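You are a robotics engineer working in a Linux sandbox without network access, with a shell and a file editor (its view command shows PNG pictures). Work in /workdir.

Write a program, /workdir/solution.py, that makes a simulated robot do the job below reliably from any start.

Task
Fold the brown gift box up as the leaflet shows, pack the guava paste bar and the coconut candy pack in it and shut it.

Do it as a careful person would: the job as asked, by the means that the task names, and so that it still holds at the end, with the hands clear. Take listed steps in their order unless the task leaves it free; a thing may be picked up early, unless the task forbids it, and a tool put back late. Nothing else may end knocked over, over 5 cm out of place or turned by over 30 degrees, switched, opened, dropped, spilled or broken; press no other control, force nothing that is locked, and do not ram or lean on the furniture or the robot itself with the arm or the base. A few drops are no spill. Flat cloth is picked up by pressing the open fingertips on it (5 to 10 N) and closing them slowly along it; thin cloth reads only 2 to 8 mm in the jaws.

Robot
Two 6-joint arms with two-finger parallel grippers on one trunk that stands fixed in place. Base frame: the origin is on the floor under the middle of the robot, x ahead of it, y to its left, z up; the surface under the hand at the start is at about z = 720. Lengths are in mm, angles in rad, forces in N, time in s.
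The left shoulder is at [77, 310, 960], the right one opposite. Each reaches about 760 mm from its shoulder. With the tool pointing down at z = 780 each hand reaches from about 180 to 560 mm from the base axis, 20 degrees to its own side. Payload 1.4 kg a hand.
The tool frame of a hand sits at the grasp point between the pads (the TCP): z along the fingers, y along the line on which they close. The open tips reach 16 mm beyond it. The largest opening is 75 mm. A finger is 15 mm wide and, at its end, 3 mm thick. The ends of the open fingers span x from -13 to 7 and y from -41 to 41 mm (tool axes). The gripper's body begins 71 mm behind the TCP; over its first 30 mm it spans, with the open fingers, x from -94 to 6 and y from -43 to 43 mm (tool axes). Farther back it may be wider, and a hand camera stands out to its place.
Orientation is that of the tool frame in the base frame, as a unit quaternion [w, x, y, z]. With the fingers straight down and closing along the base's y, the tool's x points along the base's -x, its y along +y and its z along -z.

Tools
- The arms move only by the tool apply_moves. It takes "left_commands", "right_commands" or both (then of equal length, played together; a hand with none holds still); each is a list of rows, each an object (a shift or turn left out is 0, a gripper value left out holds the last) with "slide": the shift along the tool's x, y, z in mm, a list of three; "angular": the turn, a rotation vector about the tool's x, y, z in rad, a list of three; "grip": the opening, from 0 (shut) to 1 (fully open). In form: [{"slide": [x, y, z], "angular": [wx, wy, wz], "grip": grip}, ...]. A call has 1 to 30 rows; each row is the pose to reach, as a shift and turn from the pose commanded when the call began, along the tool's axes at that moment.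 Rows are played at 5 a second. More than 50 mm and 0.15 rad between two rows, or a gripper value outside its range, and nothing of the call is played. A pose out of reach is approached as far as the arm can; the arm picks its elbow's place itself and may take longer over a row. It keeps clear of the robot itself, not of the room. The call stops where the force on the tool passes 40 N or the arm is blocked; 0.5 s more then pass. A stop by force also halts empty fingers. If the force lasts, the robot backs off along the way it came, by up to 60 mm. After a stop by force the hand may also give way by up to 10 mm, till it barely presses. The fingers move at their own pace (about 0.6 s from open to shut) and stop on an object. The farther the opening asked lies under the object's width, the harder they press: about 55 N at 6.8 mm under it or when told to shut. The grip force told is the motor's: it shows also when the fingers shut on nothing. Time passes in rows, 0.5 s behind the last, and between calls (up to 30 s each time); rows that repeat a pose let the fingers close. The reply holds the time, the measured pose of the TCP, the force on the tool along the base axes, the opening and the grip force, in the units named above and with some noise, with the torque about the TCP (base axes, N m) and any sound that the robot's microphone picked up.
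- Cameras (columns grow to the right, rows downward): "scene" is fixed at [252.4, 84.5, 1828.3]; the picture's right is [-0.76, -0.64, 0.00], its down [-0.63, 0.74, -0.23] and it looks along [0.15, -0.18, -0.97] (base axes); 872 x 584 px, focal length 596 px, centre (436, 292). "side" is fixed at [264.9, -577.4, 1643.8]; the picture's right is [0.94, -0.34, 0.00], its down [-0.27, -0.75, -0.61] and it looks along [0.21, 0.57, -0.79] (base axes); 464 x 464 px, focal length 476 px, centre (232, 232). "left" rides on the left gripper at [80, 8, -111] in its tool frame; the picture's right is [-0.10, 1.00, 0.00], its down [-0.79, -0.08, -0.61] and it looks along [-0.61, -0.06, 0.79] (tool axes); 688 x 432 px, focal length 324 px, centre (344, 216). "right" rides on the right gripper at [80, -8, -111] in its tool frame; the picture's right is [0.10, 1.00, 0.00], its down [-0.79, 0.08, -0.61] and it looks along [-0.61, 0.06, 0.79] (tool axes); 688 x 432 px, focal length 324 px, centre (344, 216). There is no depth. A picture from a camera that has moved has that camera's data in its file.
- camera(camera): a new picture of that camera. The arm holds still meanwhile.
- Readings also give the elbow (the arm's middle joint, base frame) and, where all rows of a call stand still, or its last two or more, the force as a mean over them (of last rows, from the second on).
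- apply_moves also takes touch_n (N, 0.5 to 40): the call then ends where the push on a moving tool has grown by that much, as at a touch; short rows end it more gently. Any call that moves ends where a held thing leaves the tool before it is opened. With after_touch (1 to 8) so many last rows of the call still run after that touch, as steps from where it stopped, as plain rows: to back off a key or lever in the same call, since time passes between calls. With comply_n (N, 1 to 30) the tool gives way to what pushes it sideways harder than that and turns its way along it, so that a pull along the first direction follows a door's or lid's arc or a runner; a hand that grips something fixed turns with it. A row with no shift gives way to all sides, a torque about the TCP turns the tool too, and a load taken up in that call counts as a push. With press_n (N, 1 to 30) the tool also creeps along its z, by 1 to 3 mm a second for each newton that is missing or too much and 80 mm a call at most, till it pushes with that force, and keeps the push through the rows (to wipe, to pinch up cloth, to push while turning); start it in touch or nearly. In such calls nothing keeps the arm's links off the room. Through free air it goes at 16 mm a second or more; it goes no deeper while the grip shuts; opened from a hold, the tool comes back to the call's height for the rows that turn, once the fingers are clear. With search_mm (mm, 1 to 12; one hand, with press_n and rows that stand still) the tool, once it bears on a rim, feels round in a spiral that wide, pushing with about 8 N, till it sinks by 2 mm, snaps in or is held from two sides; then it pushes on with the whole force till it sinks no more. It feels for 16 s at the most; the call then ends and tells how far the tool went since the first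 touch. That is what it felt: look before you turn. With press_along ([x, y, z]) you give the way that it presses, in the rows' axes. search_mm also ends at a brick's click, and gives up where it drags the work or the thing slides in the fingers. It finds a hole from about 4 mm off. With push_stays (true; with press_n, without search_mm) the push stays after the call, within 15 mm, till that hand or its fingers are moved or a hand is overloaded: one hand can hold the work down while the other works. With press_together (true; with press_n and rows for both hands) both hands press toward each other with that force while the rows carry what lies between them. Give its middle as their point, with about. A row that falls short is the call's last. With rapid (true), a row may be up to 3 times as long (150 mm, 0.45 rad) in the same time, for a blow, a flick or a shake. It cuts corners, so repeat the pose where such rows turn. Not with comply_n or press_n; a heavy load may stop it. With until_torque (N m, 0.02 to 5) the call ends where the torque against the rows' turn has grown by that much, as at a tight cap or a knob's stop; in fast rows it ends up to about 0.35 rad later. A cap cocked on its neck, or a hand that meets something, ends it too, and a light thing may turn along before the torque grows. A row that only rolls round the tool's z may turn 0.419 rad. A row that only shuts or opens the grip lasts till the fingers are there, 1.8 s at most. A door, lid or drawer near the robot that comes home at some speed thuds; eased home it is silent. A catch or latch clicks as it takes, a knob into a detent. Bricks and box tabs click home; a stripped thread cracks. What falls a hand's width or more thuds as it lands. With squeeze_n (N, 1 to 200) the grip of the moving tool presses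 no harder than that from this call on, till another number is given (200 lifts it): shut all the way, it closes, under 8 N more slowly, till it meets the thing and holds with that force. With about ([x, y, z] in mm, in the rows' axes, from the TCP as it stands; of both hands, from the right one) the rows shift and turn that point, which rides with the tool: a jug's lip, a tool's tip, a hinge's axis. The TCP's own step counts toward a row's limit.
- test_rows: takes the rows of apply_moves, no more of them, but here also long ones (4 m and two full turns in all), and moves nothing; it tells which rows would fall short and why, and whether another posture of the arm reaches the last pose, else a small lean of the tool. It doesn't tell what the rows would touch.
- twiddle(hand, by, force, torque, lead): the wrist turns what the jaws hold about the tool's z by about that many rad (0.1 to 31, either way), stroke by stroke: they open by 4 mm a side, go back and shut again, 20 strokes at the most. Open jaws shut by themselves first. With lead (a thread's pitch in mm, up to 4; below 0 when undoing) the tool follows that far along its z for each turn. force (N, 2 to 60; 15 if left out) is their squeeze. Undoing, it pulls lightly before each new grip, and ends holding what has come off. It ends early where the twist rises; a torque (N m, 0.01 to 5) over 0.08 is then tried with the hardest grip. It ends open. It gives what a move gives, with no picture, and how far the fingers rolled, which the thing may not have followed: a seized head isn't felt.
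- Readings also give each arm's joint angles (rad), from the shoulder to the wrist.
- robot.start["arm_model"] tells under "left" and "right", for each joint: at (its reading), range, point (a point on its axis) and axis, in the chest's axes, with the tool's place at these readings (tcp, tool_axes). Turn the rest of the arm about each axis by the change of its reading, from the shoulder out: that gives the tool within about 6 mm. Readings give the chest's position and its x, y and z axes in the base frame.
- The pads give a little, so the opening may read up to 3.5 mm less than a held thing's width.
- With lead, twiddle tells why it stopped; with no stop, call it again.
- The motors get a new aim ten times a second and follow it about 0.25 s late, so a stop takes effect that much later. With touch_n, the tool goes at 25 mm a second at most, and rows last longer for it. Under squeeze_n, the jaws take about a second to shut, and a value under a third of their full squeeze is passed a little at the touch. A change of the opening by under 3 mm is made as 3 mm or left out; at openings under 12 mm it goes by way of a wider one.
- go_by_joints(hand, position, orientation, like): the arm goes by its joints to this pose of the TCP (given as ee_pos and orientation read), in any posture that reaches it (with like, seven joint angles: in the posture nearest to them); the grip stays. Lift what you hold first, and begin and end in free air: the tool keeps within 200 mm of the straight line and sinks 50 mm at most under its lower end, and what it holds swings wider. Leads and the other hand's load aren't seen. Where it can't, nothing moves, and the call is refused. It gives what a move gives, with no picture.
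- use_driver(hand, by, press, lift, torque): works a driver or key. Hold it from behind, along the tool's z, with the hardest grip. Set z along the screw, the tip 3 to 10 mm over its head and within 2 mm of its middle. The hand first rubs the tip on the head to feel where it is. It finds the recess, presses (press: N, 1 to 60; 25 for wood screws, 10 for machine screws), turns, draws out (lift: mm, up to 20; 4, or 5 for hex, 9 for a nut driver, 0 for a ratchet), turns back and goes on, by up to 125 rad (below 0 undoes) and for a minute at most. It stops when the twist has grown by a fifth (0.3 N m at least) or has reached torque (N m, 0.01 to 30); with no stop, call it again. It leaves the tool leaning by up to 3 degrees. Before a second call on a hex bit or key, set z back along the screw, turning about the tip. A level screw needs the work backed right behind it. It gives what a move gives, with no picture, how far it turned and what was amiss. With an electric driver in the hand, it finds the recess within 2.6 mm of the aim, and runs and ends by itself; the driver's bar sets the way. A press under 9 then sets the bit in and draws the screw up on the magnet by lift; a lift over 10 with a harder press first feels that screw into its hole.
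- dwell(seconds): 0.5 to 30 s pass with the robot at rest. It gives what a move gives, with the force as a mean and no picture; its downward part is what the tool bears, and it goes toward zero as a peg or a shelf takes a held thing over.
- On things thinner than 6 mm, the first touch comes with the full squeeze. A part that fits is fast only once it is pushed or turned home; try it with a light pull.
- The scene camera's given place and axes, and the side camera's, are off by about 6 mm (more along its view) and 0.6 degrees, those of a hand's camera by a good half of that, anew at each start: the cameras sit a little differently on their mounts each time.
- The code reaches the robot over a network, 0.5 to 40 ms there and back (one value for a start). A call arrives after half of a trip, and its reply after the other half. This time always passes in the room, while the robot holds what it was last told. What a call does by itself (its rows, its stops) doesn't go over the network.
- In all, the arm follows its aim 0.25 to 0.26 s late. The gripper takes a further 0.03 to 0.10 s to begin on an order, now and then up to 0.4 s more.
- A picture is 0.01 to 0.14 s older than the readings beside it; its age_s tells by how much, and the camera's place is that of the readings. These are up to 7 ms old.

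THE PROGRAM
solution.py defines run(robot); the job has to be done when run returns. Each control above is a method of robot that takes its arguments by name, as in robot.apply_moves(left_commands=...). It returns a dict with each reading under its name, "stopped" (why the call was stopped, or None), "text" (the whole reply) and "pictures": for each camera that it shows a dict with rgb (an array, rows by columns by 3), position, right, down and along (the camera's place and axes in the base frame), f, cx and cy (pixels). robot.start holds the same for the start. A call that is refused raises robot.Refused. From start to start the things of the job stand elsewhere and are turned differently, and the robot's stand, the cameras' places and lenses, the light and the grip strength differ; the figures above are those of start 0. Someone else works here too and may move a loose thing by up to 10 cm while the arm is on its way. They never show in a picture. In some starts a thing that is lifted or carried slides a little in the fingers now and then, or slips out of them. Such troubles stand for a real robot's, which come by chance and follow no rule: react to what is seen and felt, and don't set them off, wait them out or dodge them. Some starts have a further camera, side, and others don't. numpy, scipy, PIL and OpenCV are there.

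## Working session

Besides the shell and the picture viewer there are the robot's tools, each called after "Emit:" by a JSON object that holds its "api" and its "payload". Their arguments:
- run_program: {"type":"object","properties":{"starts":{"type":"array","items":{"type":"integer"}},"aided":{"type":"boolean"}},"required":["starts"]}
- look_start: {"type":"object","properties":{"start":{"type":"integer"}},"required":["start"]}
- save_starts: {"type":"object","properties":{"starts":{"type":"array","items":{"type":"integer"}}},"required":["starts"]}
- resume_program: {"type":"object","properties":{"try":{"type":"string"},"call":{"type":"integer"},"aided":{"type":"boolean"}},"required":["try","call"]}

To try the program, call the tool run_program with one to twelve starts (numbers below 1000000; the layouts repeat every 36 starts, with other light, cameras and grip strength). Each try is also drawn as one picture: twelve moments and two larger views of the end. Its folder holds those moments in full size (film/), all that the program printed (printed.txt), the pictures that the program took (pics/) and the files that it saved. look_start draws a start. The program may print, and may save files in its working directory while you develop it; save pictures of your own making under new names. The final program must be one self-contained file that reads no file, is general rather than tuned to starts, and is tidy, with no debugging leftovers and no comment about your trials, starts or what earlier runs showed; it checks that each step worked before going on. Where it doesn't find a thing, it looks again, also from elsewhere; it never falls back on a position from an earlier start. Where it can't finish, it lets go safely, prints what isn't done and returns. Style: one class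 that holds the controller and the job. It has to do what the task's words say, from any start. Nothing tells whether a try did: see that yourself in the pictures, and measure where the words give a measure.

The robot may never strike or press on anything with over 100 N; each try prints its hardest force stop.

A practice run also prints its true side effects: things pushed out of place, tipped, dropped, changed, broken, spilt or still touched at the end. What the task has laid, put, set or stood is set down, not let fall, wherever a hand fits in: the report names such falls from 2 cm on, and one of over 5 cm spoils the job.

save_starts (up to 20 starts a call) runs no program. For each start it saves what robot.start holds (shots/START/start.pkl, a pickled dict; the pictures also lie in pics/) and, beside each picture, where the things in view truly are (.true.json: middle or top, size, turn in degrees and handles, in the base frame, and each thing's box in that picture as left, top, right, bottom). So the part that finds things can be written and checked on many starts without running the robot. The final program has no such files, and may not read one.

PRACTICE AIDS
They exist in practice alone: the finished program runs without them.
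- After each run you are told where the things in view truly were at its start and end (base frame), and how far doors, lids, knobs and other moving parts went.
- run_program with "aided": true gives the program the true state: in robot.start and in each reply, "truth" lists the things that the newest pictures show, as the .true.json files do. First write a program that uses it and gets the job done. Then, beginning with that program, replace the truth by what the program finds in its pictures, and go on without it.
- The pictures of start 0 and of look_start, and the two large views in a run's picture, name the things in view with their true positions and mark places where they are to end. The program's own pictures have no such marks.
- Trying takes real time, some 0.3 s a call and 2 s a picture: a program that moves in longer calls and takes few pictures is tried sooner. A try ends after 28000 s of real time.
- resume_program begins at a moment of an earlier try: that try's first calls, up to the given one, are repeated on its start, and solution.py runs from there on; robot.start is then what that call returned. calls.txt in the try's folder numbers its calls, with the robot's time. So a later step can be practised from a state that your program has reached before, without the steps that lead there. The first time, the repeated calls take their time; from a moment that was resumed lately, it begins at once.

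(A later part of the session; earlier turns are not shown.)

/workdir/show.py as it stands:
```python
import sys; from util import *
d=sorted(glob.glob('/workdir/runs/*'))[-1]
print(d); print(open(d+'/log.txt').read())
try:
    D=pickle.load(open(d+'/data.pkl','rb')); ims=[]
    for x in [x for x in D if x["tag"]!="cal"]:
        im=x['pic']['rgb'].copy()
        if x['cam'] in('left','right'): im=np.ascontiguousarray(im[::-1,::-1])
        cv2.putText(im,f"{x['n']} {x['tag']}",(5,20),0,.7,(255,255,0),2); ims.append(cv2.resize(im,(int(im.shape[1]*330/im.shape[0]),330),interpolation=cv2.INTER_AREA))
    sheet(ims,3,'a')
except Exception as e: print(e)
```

```bash
cd /workdir; python3 show.py | cut -c1-190
```

```text
/workdir/runs/041_start15
lifted #103 box [429.0, -3.0, 737.0] -89.0 17 {'fearR': 88.8, 'bearR': 85.5, 'front': 71.3, 'back': 72.9, 'tuck': 20.8}
under #104 right pt [192.4 -22.7  18.5] off aim [ 4.4  2.3 -3. ] push [-1.6 -0.  -0.2] w 0.0
      #104 box [428.0, 3.0, 737.0] -89.0 17 {'outerR': 5.4, 'topR': 2.9, 'innerR': 2.5, 'fearR': 88.8, 'bearR': 85.5, 'front': 72.8, 'back': 72.5, 'tuck': 20.8}
down #105 box [429.0, 2.0, 722.0] -88.0 0 {'outerR': 10.4, 'topR': 6.0, 'innerR': 5.3, 'fearR': 88.8, 'bearR': 85.5, 'front': 77.3, 'back': 72.0, 'tuck': 20.8}
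88 #106 right pt [102.   -8.4  80.1] off aim [1.4 1.6 0.7] push [-1.6  0.9 -0.1] w 60.0
      #106 box [429.0, 2.0, 722.0] -88.0 0 {'outerR': 85.7, 'topR': 6.9, 'innerR': 6.0, 'fearR': 88.8, 'bearR': 87.8, 'front': 77.0, 'back': 72.0, 'tuck': 20.8}
front #107 box [429.0, 2.0, 721.0] -88.0 0 {'outerR': 86.2, 'topR': 6.6, 'innerR': 5.8, 'fearR': 89.1, 'bearR': 88.0, 'front': 88.8, 'back': 72.0, 'tuck': 20.8}
40 #110 right pt [ 85.8 -10.1  72.2] off aim [ 2.4 -0.1 -0.9] push [-2.4  0.7 -1.3] w 65.0
      #110 box [429.0, 2.0, 721.0] -88.0 0 {'outerR': 90.4, 'topR': 22.6, 'innerR': 12.7, 'fearR': 90.2, 'bearR': 90.4, 'front': 88.9, 'back': 72.0, 'tuck': 20.8}
70 #112 right pt [ 75.3 -10.6  64.4] off aim [ 1.9 -0.6  0.1] push [-2.   0.5 -1.7] w 57.8
      #112 box [429.0, 2.0, 721.0] -88.0 0 {'outerR': 90.4, 'topR': 53.2, 'innerR': 13.0, 'fearR': 90.2, 'bearR': 94.2, 'front': 88.9, 'back': 72.0, 'tuck': 20.8}
100 #114 right pt [68.9 -9.6 57.8] off aim [-1.4  0.4  4.6] push [-1.4  1.2 -3.4] w 49.8
      #114 box [429.0, 2.0, 721.0] -88.0 0 {'outerR': 90.4, 'topR': 67.0, 'innerR': 24.1, 'fearR': 90.1, 'bearR': 98.0, 'front': 88.9, 'back': 72.0, 'tuck': 20.8}
130 #116 right pt [69.1 -7.9 48.8] off aim [-3.1  2.1  7.1] push [-1.   1.6 -5.6] w 37.8
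      #116 box [429.0, 2.0, 721.0] -88.0 0 {'outerR': 90.4, 'topR': 66.5, 'innerR': 52.2, 'fearR': 90.0, 'bearR': 98.1, 'front': 89.0, 'back': 72.0, 'tuck': 20.8}
160 #118 right pt [76.2 -6.4 42.2] off aim [-2.4  3.6  9.2] push [-0.4  1.8 -7.4] w 21.0
      #118 box [429.0, 2.0, 721.0] -88.0 0 {'outerR': 89.9, 'topR': 57.7, 'innerR': 96.1, 'fearR': 89.5, 'bearR': 92.0, 'front': 89.0, 'back': 71.5, 'tuck': 20.8}
8 #120 right pt [81.  -6.1 42.2] off aim [2.4 3.9 9.2] push [-0.3  1.7 -6.3] w 10.5
      #120 box [429.0, 2.0, 721.0] -88.0 0 {'outerR': 90.0, 'topR': 56.5, 'innerR': 117.3, 'fearR': 89.5, 'bearR': 89.6, 'front': 89.0, 'back': 71.1, 'tuck': 20.8}
0 #121 right pt [81.6 -6.2 41.9] off aim [3.  3.8 9. ] push [-0.5  1.6 -6.2] w 8.2
      #121 box [429.0, 2.0, 721.0] -88.0 0 {'outerR': 90.4, 'topR': 55.2, 'innerR': 123.3, 'fearR': 89.9, 'bearR': 90.0, 'front': 89.0, 'back': 70.6, 'tuck': 20.8}
open #122 box [429.0, 2.0, 721.0] -88.0 0 {'outerR': 87.6, 'topR': 42.8, 'innerR': 97.8, 'fearR': 89.2, 'bearR': 88.5, 'front': 89.0, 'back': 70.2, 'tuck': 20.8}
out #123 box [429.0, 2.0, 721.0] -88.0 0 {'outerR': 51.6, 'topR': 35.6, 'innerR': 67.0, 'fearR': 88.8, 'bearR': 85.5, 'front': 89.0, 'back': 70.2, 'tuck': 20.8}
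== mark lock call 125
```

```bash
cd /workdir; ls; wc -l *.py; cat lib.py
```

```text
__pycache__
box.py
cal.py
cal2.py
cal3.py
cal4.py
ck
dry.py
fake.py
geo.py
kin.py
lib.py
ops.py
pics
reach.py
runs
shots
show.py
solution.py
start0
summ.py
t.py
tips.py
util.py
v
   76 box.py
    9 cal.py
   30 cal2.py
   33 cal3.py
   36 cal4.py
   32 dry.py
   10 fake.py
   57 geo.py
   29 kin.py
  192 lib.py
  171 ops.py
   16 reach.py
   11 show.py
    8 solution.py
    9 summ.py
    8 t.py
   44 tips.py
   26 util.py
  797 total
import numpy as np, pickle, time
from scipy.spatial.transform import Rotation as Rot
from kin import *
np.set_printoptions(precision=1,suppress=True,linewidth=170)
def unit(v): v=np.asarray(v,float); return v/np.linalg.norm(v)
def T(R,p):
    M=np.eye(4); M[:3,:3]=R; M[:3,3]=p; return M
def rv(R): return Rot.from_matrix(R).as_rotvec()
def ex(w): return Rot.from_rotvec(w).as_matrix()
def ori(z,y):
    z=unit(z); y=np.asarray(y,float); y=unit(y-z*(y@z)); return np.c_[np.cross(y,z),y,z]
def lean(az,tilt,roll=0):
    """fingers lean by tilt (deg) from straight down toward azimuth az; roll 0: closing line level, camera on the low/back side"""
    a,t=np.radians([az,tilt]); z=[np.sin(t)*np.cos(a),np.sin(t)*np.sin(a),-np.cos(t)]
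    return ori(z,[-np.sin(a),np.cos(a),0])@rot((0,0,1),np.radians(roll))
def tipT(R,p): return T(R,np.asarray(p,float)-R@[0,0,16])
def tip(M): return M[:3,3]+16*M[:3,2]
def lerp(A,B,t): return T(ex(t*rv(B[:3,:3]@A[:3,:3].T))@A[:3,:3],A[:3,3]+t*(B[:3,3]-A[:3,3]))
LIM=np.array([[-2.5,-1.45,.42,-1.5,.1,-2.0],[2.9,2.0,2.95,1.5,3.04,2.0]])

CAL={15:{'left':[-1.62,0.4,0.64,0.91,-1.72,3.95],'right':[-1.28,-0.1,0.24,2.28,-0.08,1.41]}}
TIPD={'left':(1.94,3.83,2.63),'right':(-2.66,-1.26,4.49)}
def mount(h):
    s=1 if h=='left' else -1
    z=unit([-.607,-.06*s,.792]); x=unit([-.099*s,.995,0]); x=unit(x-z*(x@z)); return T(np.c_[x,np.cross(z,x),z],np.array((80,8*s,-111))-TIPD[h])
def at(M,p): return np.asarray(p,float)@M[:3,:3].T+M[:3,3]
def ptT(R,p,c=(0,0,15)): return T(R,np.asarray(p,float)-R@np.asarray(c,float))
class Bot:
    def __init__(s,robot,start=15):
        import util
        S=util.start(start)
        s.r=robot; s.kin={h:Kin(S['arm_model'][h]) for h in('left','right')}
        c=pickle.load(open('/workdir/v/cal15.pkl','rb')); s.kin0={h:Kin(S['arm_model'][h]) for h in c}
        s.dq={h:np.radians(c[h][0]) for h in c}
        for h,k in s.kin.items(): W=c[h][1]; k.pt=at(W,k.pt); k.ax=k.ax@W[:3,:3].T; k.tcp=at(W,k.tcp); k.R=W[:3,:3]@k.R
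        s.pose={}; s.q={}; s.raw={}; s.log=open('log.txt','w'); s.truth={}; s.data=[]; s.n=0
        s.take(robot.start if 'left_ee_pos' in robot.start else robot.dwell(seconds=.5)); s.cmd={h:s.pose[h].copy() for h in s.pose}; s.rcmd={h:s.raw[h].copy() for h in s.pose}
    def say(s,*a): print(*a,file=s.log,flush=True)
    def fk(s,h,q): return T(*s.kin[h].chain(q)[:2])
    def true(s,h,M):
        q=s.kin0[h].ik(M[:3,:3],M[:3,3],s.q[h]-s.dq[h])[0]; return s.fk(h,q+s.dq[h]+s.sag(h,q))
    def sag(s,h,q):
        R,p,P,A=s.kin0[h].chain(q); m=np.array([0,1.47,.98,.47,.4,.7])*9.81e-3
        com=np.array([P[0],*((P[1:5]+P[2:6])/2),p-R@[44,0,95]])
        return np.radians([0,.05,.19,.6,.5,0])*[A[i]@np.cross(m[i:]@(com[i:]-P[i]),[0,0,-1]) for i in range(6)]
    def take(s,r):
        if 'left_ee_pos' in r:
            s.last=r
            for h in('left','right'):
                s.raw[h]=T(Rq(r[h+'_orientation']),r[h+'_ee_pos']); s.q[h]=np.array(r[h+'_joint angles'])[J]+s.dq[h]
                s.pose[h]=s.true(h,s.raw[h])
        for t in r.get('truth',[]): s.truth[t['name'].replace('brown gift box','box').replace('box ','')]=t
        return r
    def ik(s,h,M,q=None):
        q,ok=s.kin[h].ik(M[:3,:3],M[:3,3],s.q[h] if q is None else q)
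        return q,ok and (q-s.dq[h]>LIM[0]).all() and (q-s.dq[h]<LIM[1]).all()
    def play(s,paths,grip={},**kw):
        n=max(len(p) for p in paths.values())
        for i in range(0,n,30):
            a={}; raws={}
            for h,p in paths.items():
                p=(list(p)+[p[-1]]*(n-len(p)))[i:i+30]; C=s.rcmd[h]; rows=[]; q=s.q[h]; raws[h]=[C]
                for k,M in enumerate(p):
                    q=s.ik(h,M,q)[0]; N=T(*s.kin0[h].chain(q-s.dq[h]-s.sag(h,q-s.dq[h]))[:2]); raws[h].append(N)
                    D=np.linalg.inv(C)@N; row={'slide':D[:3,3].tolist(),'angular':rv(D[:3,:3]).tolist()}
                    if h in grip: row['grip']=grip[h] if np.isscalar(grip[h]) else grip[h][min(i+k,len(grip[h])-1)]
                    rows.append(row)
                a[h+'_commands']=rows; s.cmd[h]=p[-1]; s.rcmd[h]=N
            r=s.take(s.r.apply_moves(**a,**kw)); s.n+=1
            extra=[l for l in r['text'].split('\n') if not l.startswith(('left_','right_','time','chest','left joints','right joints','stops so'))]
            if extra and 'left the tool' not in r['text']: s.say('   !!',extra)
            if s.verbose: s.angles('   .'+str(r['stopped'])[:30]+' w%.1f'%r[h+'_width'])
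            if r['stopped'] or 'out of reach' in r['text']:
                for h in paths: s.cmd[h]=s.pose[h].copy(); s.rcmd[h]=s.raw[h].copy()
                if 'left the tool' in r['text']:
                    k=i+int(r['text'].split('stopped in row ')[1].split()[0])-1; k=max(k,1) if n>1 else 0
                    return s.play({h:list(p)[min(k,len(p)-1):] for h,p in paths.items()},{h:g if np.isscalar(g) else g[min(k,len(g)-1):] for h,g in grip.items()},**kw)
                if 'out of reach' in r['text'] and s.strict: s.shot('scene','abort'); s.save(); raise SystemExit
                break
        return r
    strict=True; verbose=False
    def line(s,A,B,v=20,w=.1):
        n=int(np.ceil(max(np.linalg.norm(B[:3,3]-A[:3,3])/v,np.linalg.norm(rv(B[:3,:3]@A[:3,:3].T))/w,1e-6)))
        return [lerp(A,B,(i+1)/n) for i in range(n)]
    def via(s,h,Ms,v=20):
        A=s.cmd[h]; out=[]; q=s.q[h]
        for B in Ms:
            out+=s.line(A,B,v); A=B
        for M in out:
            q,ok=s.ik(h,M,q)
            if not ok: s.say('   IK?',h,M[:3,3],q.round(2).tolist()); break
        return out
    def move(s,h,*Ms,v=20,grip=None,hold=0,**kw):
        p=s.via(h,Ms,v); p+=[p[-1]]*hold
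        return s.play({h:p},{} if grip is None else {h:grip},**kw)
    def shift(s,h,d,**kw):
        M=s.cmd[h].copy(); M[:3,3]+=d; return s.move(h,M,**kw)
    def setbox(s,x,y,yaw): s.yaw=yaw; s.B=T(rot((0,0,1),np.radians(yaw)),(x,y,720))
    def P(s,p,az,tilt,roll=0,c=(0,0,15)): return s.B@ptT(lean(az,tilt,roll),p,c)
    def state(s,h,tag='',c=(0,0,15)):
        Bi=np.linalg.inv(s.B); C,M=Bi@s.cmd[h],Bi@s.pose[h]
        s.say(f'{tag} #{s.n} {h} pt',at(M,c),'err',at(M,c)-at(C,c),'rot',np.degrees(rv(M[:3,:3]@C[:3,:3].T)),'F',Bi[:3,:3]@s.last[h+'_ft_force'],'w',s.last[h+'_width'])
    def shot(s,c,tag=''):
        r=s.take(s.r.camera(camera=c)); s.n+=1
        s.data.append(dict(n=s.n,tag=tag,cam=c,pic=r['pictures'][c],pose=dict(s.pose),raw=dict(s.raw),q=dict(s.q),cmd=dict(s.cmd),last={k:v for k,v in s.last.items() if k not in('pictures','truth')},truth=dict(s.truth)))
        return r
    def angles(s,tag=''):
        from box import TR
        b=s.truth['box']
        s.say(f'{tag} #{s.n} box',b['centre'],b['yaw'],b['tilt'],{TR[n]:t['now'] for n,t in s.truth.items() if abs(t.get('now',0))>2})
    def save(s): pickle.dump(s.data,open('data.pkl','wb'))
    def keys(s,h,ks,v=20,**kw):
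        A=s.cmd[h]; w0=s.w.get(h,75); p=[]; g=[]
        for B,w,*n in ks:
            L=s.line(A,B,v); L=[lerp(A,B,(i+1)/n[0]) for i in range(n[0])] if n and n[0]>len(L) else L
            p+=L; g+=[w/75]*len(L); A=B; w0=w
        s.w[h]=w0; q=s.q[h]
        for M in p:
            q,ok=s.ik(h,M,q)
            if not ok: s.say('   IK?',h,M[:3,3],q.round(2).tolist()); break
        return s.play({h:p},{h:g},**kw)
    w={}
    KP=np.array([80,80,80,10,10,10.])*1000
    def load(s,h,M,F,c=(0,0,15)):
        q=s.ik(h,M)[0]; R,p,P,A=s.kin[h].chain(q)
        return s.fk(h,q+np.cross(A,at(M,c)-P)@np.asarray(F,float)/s.KP)
    def locate(s):
        from box import TR,PAN
        b=s.truth['box']; a=[(0,0)]; w=[b['centre'][:2]]
        for n,t in s.truth.items():
            if n in TR and PAN[TR[n]][0]=='floor': a.append(PAN[TR[n]][1]); w.append(t['pivot'][:2])
        a=np.array(a,float); w=np.array(w,float); yaw=b['yaw']
        if len(a)>2:
            za=(a-a.mean(0))@[1,1j]; zw=(w-w.mean(0))@[1,1j]; yaw=np.degrees(np.angle((zw*za.conj()).sum()))
        c=w.mean(0)-rot((0,0,1),np.radians(yaw))[:2,:2]@a.mean(0); s.setbox(*c,yaw)
        s.ang={TR[n]:t['now'] for n,t in s.truth.items() if n in TR}
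    def look(s,h):
        from box import fitflat
        p=s.shot(h)['pictures'][h]; Cm=s.pose[h]@mount(h); B=s.B@T(np.eye(3),(0,0,1.5)); C,n,r,_=fitflat(p,Cm,B,(20,12,8,5,3,3))
        Bn=Cm@np.linalg.inv(C)@s.B; t=at(s.pose[h],(0,0,15)); s.say('look',h,n,'%.2f'%r,'true-model tip',at(np.linalg.inv(Bn),t)-at(np.linalg.inv(s.B),t),np.degrees(rv(Bn[:3,:3].T@s.B[:3,:3]))); s.B=Bn
    def travel(s,h,q1,grip=None):
        q0=s.ik(h,s.cmd[h])[0]; n=1
        while True:
            p=[s.fk(h,q0+(q1-q0)*i/n) for i in range(n+1)]
            if all(np.linalg.norm(a[:3,3]-b[:3,3])<42 and np.linalg.norm(rv(a[:3,:3].T@b[:3,:3]))<.135 for a,b in zip(p,p[1:])): break
            n+=1
        return s.play({h:p[1:]+p[-1:]*2},{} if grip is None else {h:grip})
    def H(s,n,th=0,ang=None):
        """frame on the hinge of n: x along hinge, y outward along panel, z = inner face normal"""
        from box import frames,PAN
        a={k:v or 0 for k,v in (s.ang if ang is None else ang).items()}; a[n]=th; _,piv,out,_=PAN[n]
        return frames(s.B@T(np.eye(3),(0,0,1.5)),a)[n]@T(np.c_[[out[1],-out[0],0],[out[0],out[1],0],[0,0,1]],(*piv,0))
def Rx(d): return rot((1,0,0),np.radians(d))
def Ry(d): return rot((0,1,0),np.radians(d))
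def Rz(d): return rot((0,0,1),np.radians(d))
def face(Hn,u,r,beta=0,flip=1,n=0,c=(0,0,15)):
    """jaws across the faces of the panel, fingers toward the hinge, leaning by beta toward +x of the hinge frame"""
    return Hn@ptT(Rz(beta)@ori((0,-1,0),(0,0,flip)),(u,r,n),c)
def pinch(H0,u,d,z,phi,w,beta=0,flip=1):
    """inner fingertip d inside the hinge and z over the mid-plane, jaws line turned up by phi"""
    return H0@ptT(Rx(phi)@Ry(-beta)@ori((0,0,-1),(0,flip,0)),(u,-d,z),(0,-flip*w/2,15))
def _mark(s,name):
    import os
    s.say(f'== mark {name} call {s.n}'); pickle.dump({k:getattr(s,k) for k in('cmd','rcmd','B','ang','w','n','truth','q')},open(f'/workdir/ck/{name}.pkl','wb'))
def _restore(s,name):
    for k,v in pickle.load(open(f'/workdir/ck/{name}.pkl','rb')).items(): setattr(s,k,v)
    s.yaw=np.degrees(np.arctan2(s.B[1,0],s.B[0,0]))
def _dwell(s,t): s.take(s.r.dwell(seconds=t)); s.n+=1
def _st(s,h,t=''): s.state(h,t); s.angles('     ')
Bot.mark,Bot.restore,Bot.dwell,Bot.st=_mark,_restore,_dwell,_st
def stages(robot,fns,first=None,last=None):
    b=Bot(robot); names=[f.__name__ for f in fns]; i=names.index(first)+1 if first else 0
    if first: b.restore(first)
    try:
        for f in fns[i:names.index(last)+1 if last else None]: f(b); b.mark(f.__name__)
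    except SystemExit: pass
    finally: b.save()
def _sprung(s,h):
    return s.ik(h,s.cmd[h])[0]-s.ik(h,s.pose[h])[0]
def _force(s,h,c=(0,0,15)):
    q=s.ik(h,s.pose[h])[0]; R,p,P,A=s.kin[h].chain(q); Jm=np.cross(A,at(s.pose[h],c)-P); W=1/np.array([1,1,1,.15,.15,.15])
    return np.linalg.lstsq(Jm*W[:,None],s.sprung(h)*s.KP*W,rcond=None)[0]
def _track(s,h,ks,gain=1,fmax=25,v=12,**kw):
    """each key is played in its own call, shifted by the give of the joints seen so far"""
    for M,w,*n in ks:
        dq=s.sprung(h)*gain; dq*=min(1,fmax/(np.linalg.norm(s.force(h))+1e-6))
        r=s.keys(h,[(s.fk(h,s.ik(h,M)[0]+dq),w,*n)],v=v,**kw); s.aim[h]=M
    return r
def _ts(s,h,t='',c=(0,0,15)):
    Bi=np.linalg.inv(s.B); M=Bi@s.pose[h]; A=Bi@s.aim.get(h,s.cmd[h])
    s.say(f'{t} #{s.n} {h} pt',at(M,c),'off aim',at(M,c)-at(A,c),'push',Bi[:3,:3]@s.force(h,c),'w',s.last[h+'_width']); s.angles('     ')
Bot.sprung,Bot.force,Bot.track,Bot.ts,Bot.aim=_sprung,_force,_track,_ts,{}
```

```bash
cd /workdir; cat ops.py; cat solution.py
```

```text
from lib import *
from box import PAN,frames
def margin(b,h,M):
    best=-9
    for q0 in (b.q[h],[0,.8,1.2,.9,1.57,0],[0,.6,2,-.3,1.57,0]):
        q,ok=b.kin[h].ik(M[:3,:3],M[:3,3],q0); q=q-b.dq[h]
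        if ok: best=max(best,min((q-LIM[0]).min(),(LIM[1]-q).min()))
    return best
def goto(b,h,M,w,up=0):
    b.travel(h,solve(b,h,M)[1],w/75); b.w[h]=w
def drag(b,h,p,roll,target,F=14,w=70,tilt=0):
    B0=b.B.copy(); y0=b.yaw; d=(target[2]-y0+180)%360-180
    K=lambda z,f=0:(b.load(h,b.P((*p,z),roll,tilt,0),(0,0,-f)),w)
    goto(b,h,K(70)[0],w); b.keys(h,[K(15)],v=20); b.keys(h,[(*K(3),3),(*K(3,F),4)],v=6); b.ts(h,'pressed')
    ks=[]; prev=K(3)[0]
    for t in np.linspace(0,1,19)[1:]:
        b.setbox(*(B0[:2,3]+t*(np.array(target[:2])-B0[:2,3])),y0+t*d); M=K(3)[0]
        ks.append((b.load(h,M,np.r_[.3*F*unit(M[:2,3]-prev[:2,3]),-F]),w)); prev=M
    b.keys(h,ks,v=15); b.ts(h,'dragged'); b.keys(h,[(*K(3,F),2),(*K(3),4),K(80)],v=20)
def hold(b,h,p,az,tilt,roll,F=20,via=None):
    K=lambda d,f=0:(b.load(h,b.P(np.add(p,d),az,tilt,roll),(0,0,-f)),0)
    up=-lean(az,tilt)[:,2]; up=up/up[2]
    if via is None: goto(b,h,K(up*70)[0],0)
    b.keys(h,[K(up*70),K(up*12)],v=20); b.keys(h,[(*K(0*up),3),(*K(0*up,F),6)],v=8); b.ts(h,'hold')
    return lambda:b.keys(h,[(*K(0*up),5),K(up*80)],v=20)
class Edge:
    """poses of the outer fingertip in the plane across a hinge"""
    def __init__(s,b,h,n,u):
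        s.b,s.h,s.H,s.u=b,h,b.H(n,0),u
        s.flip=max((1,-1),key=lambda f:margin(b,h,s.H@ptT(Rx(-50)@ori((0,0,-1),(0,f,0)),(u,60,20))))
    def c(s,w): return (0,s.flip*w/2,15)
    def __call__(s,y,z,tilt,w,F=(0,0),*n):
        M=s.H@ptT(Rx(-tilt)@ori((0,0,-1),(0,s.flip,0)),(s.u,y,z),s.c(w))
        return (s.b.load(s.h,M,s.H[:3,:3]@[0,*F],s.c(w)),w,*n)
    def pol(s,r,th,tilt,w,Fr=0,Ft=0,n=0,rows=0):
        c,si=np.cos(np.radians(th)),np.sin(np.radians(th))
        return s(r*c+n*si,r*si-n*c,tilt,w,(-Fr*c-Ft*si,-Fr*si+Ft*c),rows)
BULK=np.array([(83,0,-119,24),(-86,35,-70,10),(-86,-35,-70,10),(-2,35,-70,10),(-2,-35,-70,10),(-44,0,-170,33),(-90,0,-166,33),(0,0,15,6)],float)
def solve(b,h,M):
    best=(-9,None)
    for q0 in ([0,.8,1.2,.9,1.57,0],[0,.6,2,-.3,1.57,0]):
        q,ok=b.kin[h].ik(M[:3,:3],M[:3,3],q0); r=q-b.dq[h]
        if ok: best=max(best,(min((r-LIM[0]).min(),(LIM[1]-r).min()),q),key=lambda t:t[0])
        if best[0]>0: break
    return best
def room(b,h,M):
    p=at(M,BULK[:,:3]); return min(solve(b,h,M)[0]*200,(p[:,0]-BULK[:,3]).min()-175)
def both(b,ks,v=20,**kw):
    n=len(next(iter(ks.values()))); P={h:[] for h in ks}; G={h:[] for h in ks}; A=dict(b.cmd)
    for i in range(n):
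        m=max(max(len(b.line(A[h],k[i][0],v)),k[i][2] if len(k[i])>2 else 1) for h,k in ks.items())
        for h,k in ks.items():
            P[h]+=[lerp(A[h],k[i][0],(j+1)/m) for j in range(m)]; G[h]+=[k[i][1]/75]*m; A[h]=k[i][0]; b.w[h]=k[i][1]
    return b.play(P,G,**kw)
SPOTS=[(s*x,y) for s in(1,-1) for x,y in((108,-82),(108,82),(120,0),(102,166),(188,0))]+[(0,242)]
def boxT(x,y,yaw): return T(Rz(yaw),(x,y,720))
def stroke(b,target,edge=200,F=10):
    p0=np.r_[b.B[:2,3],b.yaw]; d=np.array(target)-p0; d[2]=(d[2]+180)%360-180; d*=min(1,50/abs(d[2]))
    B=lambda t:boxT(*(p0+t*d)); opts={}
    for h,s in(('left',-1),('right',1)):
        opts[h]=[]
        for p in SPOTS:
            ws=[at(B(t),(*p,3)) for t in(0,.5,1)]
            if min(w[0] for w in ws)<edge+25: continue
            r,R=max(((min(room(b,h,ptT(R,w)) for w in ws[::2]),R) for R in(lean(s*az,t,s*ro) for az,t,ro in((80,22,90),(80,22,0),(40,35,0)))),key=lambda t:min(t[0],40))
            if r>10: opts[h].append((min(r,40),p,R,np.array(ws)))
    l,r=max(((l,r) for l in opts['left'] for r in opts['right']),key=lambda t:min(t[0][0],t[1][0])+min((t[0][3][:,1]-t[1][3][:,1]).min(),220))
    b.say('stroke',l[:2],r[:2],d)
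    ch={'left':l,'right':r}
    def K(h,t,z,f=0,mu=0,*n):
        _,p,R,ws=ch[h]; u=at(B(t+.01),(*p,3))-at(B(t),(*p,3))
        return (b.load(h,ptT(R,at(B(t),(*p,3+z))),mu*f*unit(u)-[0,0,f]),0,*n)
    for h in ch: goto(b,h,K(h,0,70)[0],0)
    both(b,{h:[K(h,0,12)] for h in ch},v=20); both(b,{h:[K(h,0,0,0,0,3),K(h,0,0,F,0,3)] for h in ch},v=8)
    both(b,{h:[K(h,t,0,F,.35) for t in np.linspace(0,1,9)]+[K(h,1,0,F,.35,2)] for h in ch},v=15)
    both(b,{h:[K(h,1,0,0,0,3),K(h,1,70)] for h in ch},v=20)
    b.say('  aimed',p0+d); b.shot('scene','cal'); b.locate(); b.angles('  got')
def chain(lens,angs):
    a=np.radians(np.cumsum(angs)); return np.dot(lens,np.cos(a)),np.dot(lens,np.sin(a)),np.degrees(a[-1])
def prise(b,h,E,lens,angs,Fr,Ft,tilt=-15,w=45):
    R=sum(lens); c=E.c(w)
    goto(b,h,E(R+9,70,8,w)[0],w); b.keys(h,[E(R+9,15,8,w)],v=25); b.keys(h,[E(R+9,-1.5,8,w),E(R+9,-1.5,8,w,(0,-3),2)],v=5)
    b.keys(h,[E(R-2,-1.5,8,w,(-Fr-2,-2),5)]); b.ts(h,'push',c)
    ks=[]
    for t in np.linspace(0,1,9)[1:]:
        y,z,a=chain(lens,t*np.array(angs)); s,co=np.sin(np.radians(a)),np.cos(np.radians(a)); ft=Ft*t**.5
        ks.append(E(y-2*co+1.5*s,z-2*s-1.5*co,8+(tilt-8)*t,w,(-Fr*co-ft*s,-Fr*s+ft*co),2))
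    b.keys(h,ks,v=10); b.dwell(3); b.ts(h,'prised',c)
    b.keys(h,[E(y+12,z,tilt,w,(0,0),2),E(R+15,z+10,10,w)],v=20); b.angles('  let go')
def pinchlift(b,h,n,u,flip,R=62.5,top=56,beta=3,grow=0,look=True,wait=3,gap=6):
    def Q(z,phi,w,d,F=0,share=0,g=None): return b.load(h,pinch(b.H(n,0),u,d,z,phi,w,beta+max(phi-15,0)*grow,flip),(0,0,-F),(0,flip*(-w/2+share*w),15)),g or w
    w0=min(75,R+gap+8); d0=w0-R-gap
    goto(b,h,Q(80,-2.5,w0,d0)[0],w0); b.keys(h,[(*Q(20,-2.5,w0,d0),5)],v=20)
    if look: b.look(h)
    b.keys(h,[Q(10,-2.5,w0,d0),(*Q(1,-2.5,w0,d0),4),(*Q(1,-2.5,w0,d0,16,.25),5)],v=5)
    ws=list(np.arange(w0-3,R-5.6,-3)); b.keys(h,[Q(1,-2.5,w,min(d0,w-R+2.5),16,.25) for w in ws+ws[-1:]])
    for ps in np.array_split(np.linspace(0,top,int(top/6)+1),1):
        b.keys(h,[(*Q(1+3*np.sin(np.radians(p)),p,R-4.5,-3,21,0,g=R-5.5),2) for p in ps])
    b.dwell(wait); b.angles('peak')
    b.keys(h,[(b.cmd[h],75,3)]); b.keys(h,[Q(2,top,75,3),Q(6,top-6,75,9),Q(8,8,75,9),Q(80,8,75,5)],v=20); b.angles('free')
def away(b,h,y=300,z=900):
    s=1 if h=='left' else -1; goto(b,h,tipT(lean(-s*90,20,-s*90),(380,s*y,z)),b.w.get(h,75))
def G(b,h,n,u,flip,th,phi=0,a=21,F=0,sq=0,beta=3,R=62.5):
    m=np.radians(90-th+phi); w=min(a*np.tan(m)+3/np.cos(m),72); H=b.H(n,0); t=np.radians(th)
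    M=H@ptT(Rx(phi)@Ry(-beta)@ori((0,0,-1),(0,flip,0)),(u,R*np.cos(t)+1.5*np.sin(t),R*np.sin(t)-1.5*np.cos(t)),(0,flip*w/2,15-a))
    return b.load(h,M,(0,0,-F)),(0 if sq else w)
def quiet(b):
    say=b.say
    b.say=lambda *a:None if 'left the tool' in str(a) else say(*a)
class Grip:
    def __init__(s,b,h,u,flip,beta,r=42): s.b,s.h,s.u,s.flip,s.beta,s.r=b,h,u,flip,beta,r
    def K(s,th,w,F=0,out=0,pitch=None,z=0,rows=1):
        b=s.b; H=b.H('front',th); M=b.H('front',th if pitch is None else pitch)@T(Rz(s.beta)@ori((0,-1,0),(0,0,-s.flip)),(0,0,0))
        M=ptT(M[:3,:3],at(H,(s.u,s.r,0))+[0,0,z])@T(np.eye(3),(0,0,-out))
        s.M=M; return b.fk(s.h,b.ik(s.h,b.load(s.h,M,(0,0,-F)))[0]+s.bias),w,rows
    bias=0
    def trim(s,th,z=1.5,n=2):
        b,h=s.b,s.h
        for i in range(n):
            s.K(th,0,z=z); s.bias=s.bias+b.ik(h,s.M)[0]-b.ik(h,b.pose[h])[0]; b.keys(h,[s.K(th,0,z=z,rows=4)]); b.aim[h]=s.M; b.ts(h,'trim')
    def take(s,lim=0):
        b,h=s.b,s.h; th=b.ang['front']; p=max(th,lim); w=24+(p-th)*.8
        goto(b,h,s.K(th,w,0,60,p)[0],w); b.keys(h,[s.K(th,w,0,0,p,rows=6)],v=15)
        b.keys(h,[s.K((th+p)/2,w/2,0,0,p,rows=2),s.K(p,0,0,0,p,rows=2),s.K(p,0,rows=4)],squeeze_n=200); b.st(h,'grip')
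        b.keys(h,[s.K(t,0,6) for t in np.linspace(p,90,8)]+[s.K(90,0,6,rows=2)]); b.st(h,'up')
    def carry(s,x,y,yaw):
        b=s.b; p0=np.r_[b.B[:2,3],b.yaw]; d=np.array([x,y,yaw])-p0; d[2]=(d[2]+180)%360-180; ks=[]
        for t in np.linspace(0,1,7)[1:]: b.setbox(*(p0+t*d)); ks.append(s.K(85,0,2))
        b.keys(s.h,ks+[s.K(85,0,z=1.5,rows=3)],v=10); s.trim(85)
    def press(s,th=90,F=20): s.b.keys(s.h,[s.K(th,0,F,rows=5)]); s.b.aim[s.h]=s.M; s.b.ts(s.h,'press')
    def leave(s,th=55):
        b,h=s.b,s.h; b.keys(h,[s.K(85,0,2,rows=3)]); s.bias=0; b.keys(h,[s.K(th,0,1),s.K(th,36,rows=4),s.K(th,36,0,60)],v=15)
def back_off(M,d): return M@T(np.eye(3),(0,0,-d))
def ear(b,h,n,top=150,z=22,r=34,wait=5):
    sx=1 if n[-1]=='R' else -1
    def K(t,out=0):
        H=b.H(n,t); p=at(H,(0,r,-1.5-out)); ax=H[:3,0]*np.sign(H[2,0]); p=p+ax*(720+z-p[2])/ax[2]
        R=b.B[:3,:3]@(lean(90+90*sx,40,0) if n[0]=='f' else lean(90+sx*np.interp(t,(30,140),(90,52)),53,90*sx))
        nb=H[:3,2]; return ptT(R,p-nb*(abs(nb@R[:,0])*5.5+abs(nb@R[:,1])*2.6)),0
    a0=b.ang[n]; M=K(a0,14)[0]
    goto(b,h,back_off(M,70),0); b.keys(h,[(M,0)],v=20); b.aim[h]=M; b.ts(h,'at'); b.ang[n]=None
    b.keys(h,[K(t) for t in range(15,136,15)],v=7); b.aim[h]=K(135)[0]; b.ts(h,'135')
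    for i in range(2): b.track(h,[K(top)],gain=.7,v=7)
    b.dwell(wait); b.ts(h,'held')
    b.keys(h,[K(t) for t in np.arange(top-15,69,-15)]+[K(70,10),(back_off(K(70,10)[0],60),0)],v=12); b.angles('rel'); b.ang[n]=88
def upright(b,h,sx):
    def K(t,out=0): return b.B@ptT(lean(90+90*sx,63,90*sx),at(np.linalg.inv(b.B)@b.H('back',t),(sx*76,32,-7.5-out))),0
    M=K(55,12)[0]; goto(b,h,back_off(M,90),0); b.ang['back']=None; b.keys(h,[(M,0)],v=20)
    b.keys(h,[K(t) for t in(65,80,92,92)],v=6); b.aim[h]=K(92)[0]; b.ts(h,'upright'); b.keys(h,[K(80),K(68),K(65,5),(back_off(K(65,5)[0],90),0)],v=6); b.angles('rel'); b.ang['back']=77
def side(b,h,t,g):
    sx=1 if t=='R' else -1; H=b.H('outer'+t,0); e=lambda a:np.array([np.cos(np.radians(a)),np.sin(np.radians(a))])
    def K(p,tilt,w,upper=True,beta=20,y=-10,rows=1):
        R=Rx(-tilt)@Ry(sx*beta)@ori((0,0,-1),(0,-sx,0)) if 0 else Rx(-tilt)@Ry(sx*beta)@ori((0,0,-1),(0,sx*FL,0))
        return H@ptT(R,(-sx*y,*p),(0,(-1 if upper else 1)*sx*FL*w/2,15)),w,rows
    P=lambda a,be,r=35:63*e(a)+7*e(a+be/2)+r*e(a+be)
    goto(b,h,K((150,70),55,0,y=-25)[0],0)
    b.keys(g.h,[g.K(88,0,z=1.5,rows=4),g.K(90,0,z=32)],v=8); b.angles('lifted')
    for n in('outer','top','inner'): b.ang[n+t]=None
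    b.keys(h,[K((150,15),63,0,y=-25,beta=10),K((145,7),63,0,y=-25,beta=10),K((100,7),63,0,y=-25,beta=10),K((100,20),63,0,y=-25,beta=10)],v=12); b.ts(h,'under')
    b.keys(g.h,[g.K(78,0,z=1.5),g.K(78,0,20,rows=5)],v=8); b.angles('down')
    b.keys(h,[K(P(a,10)+2*e(a+10-90),63,np.interp(a,(30,75),(0,60))) for a in range(15,90,5)]+[K(P(88,10)+(2,0),63,60)],v=8); b.aim[h]=b.cmd[h]; b.ts(h,'88')
    b.keys(g.h,[g.K(90,0,20,rows=4)]); b.angles('front'); b.shot(h,'up')
    def S(be,rows=2):
        p=P(90,be)+1.5*e(be); d=np.array([np.interp(be,(10,60,120,160),(24,8,3,1.5)),np.interp(be,(10,90,180),(48,42,28))])-p
        return K(p,np.degrees(np.arctan2(-d[1],d[0])),np.linalg.norm(d),rows=rows)
    for ks in((25,40),(55,70),(85,100),(115,130),(145,160)):
        b.track(h,[S(k) for k in ks],gain=.5,v=8); b.ts(h,str(ks[-1]))
    b.shot(h,'165')
    b.keys(h,[(S(178)[0],8,4)]); b.ts(h,'8'); b.keys(h,[(S(178)[0],0,5)]); b.ts(h,'0')
    b.keys(h,[(S(178)[0],35,4)]); b.angles('open'); b.keys(h,[(back_off(S(178)[0],70),35)]); b.angles('out'); b.shot(h,'done')
FL=-1
import sys; sys.path.insert(0,'/workdir')
from ops import *
def turn(b): pass
def ears(b):
    ear(b,'right','bearR'); b.shot('scene','cal'); b.locate(); ear(b,'right','fearR'); upright(b,'right',1); b.shot('scene'); b.locate()
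def lock(b):
    g=Grip(b,'left',45,-1,-22); side(b,'right','R',g); b.shot('scene'); b.locate()
def run(robot): stages(robot,[turn,ears,lock],'ears')
```

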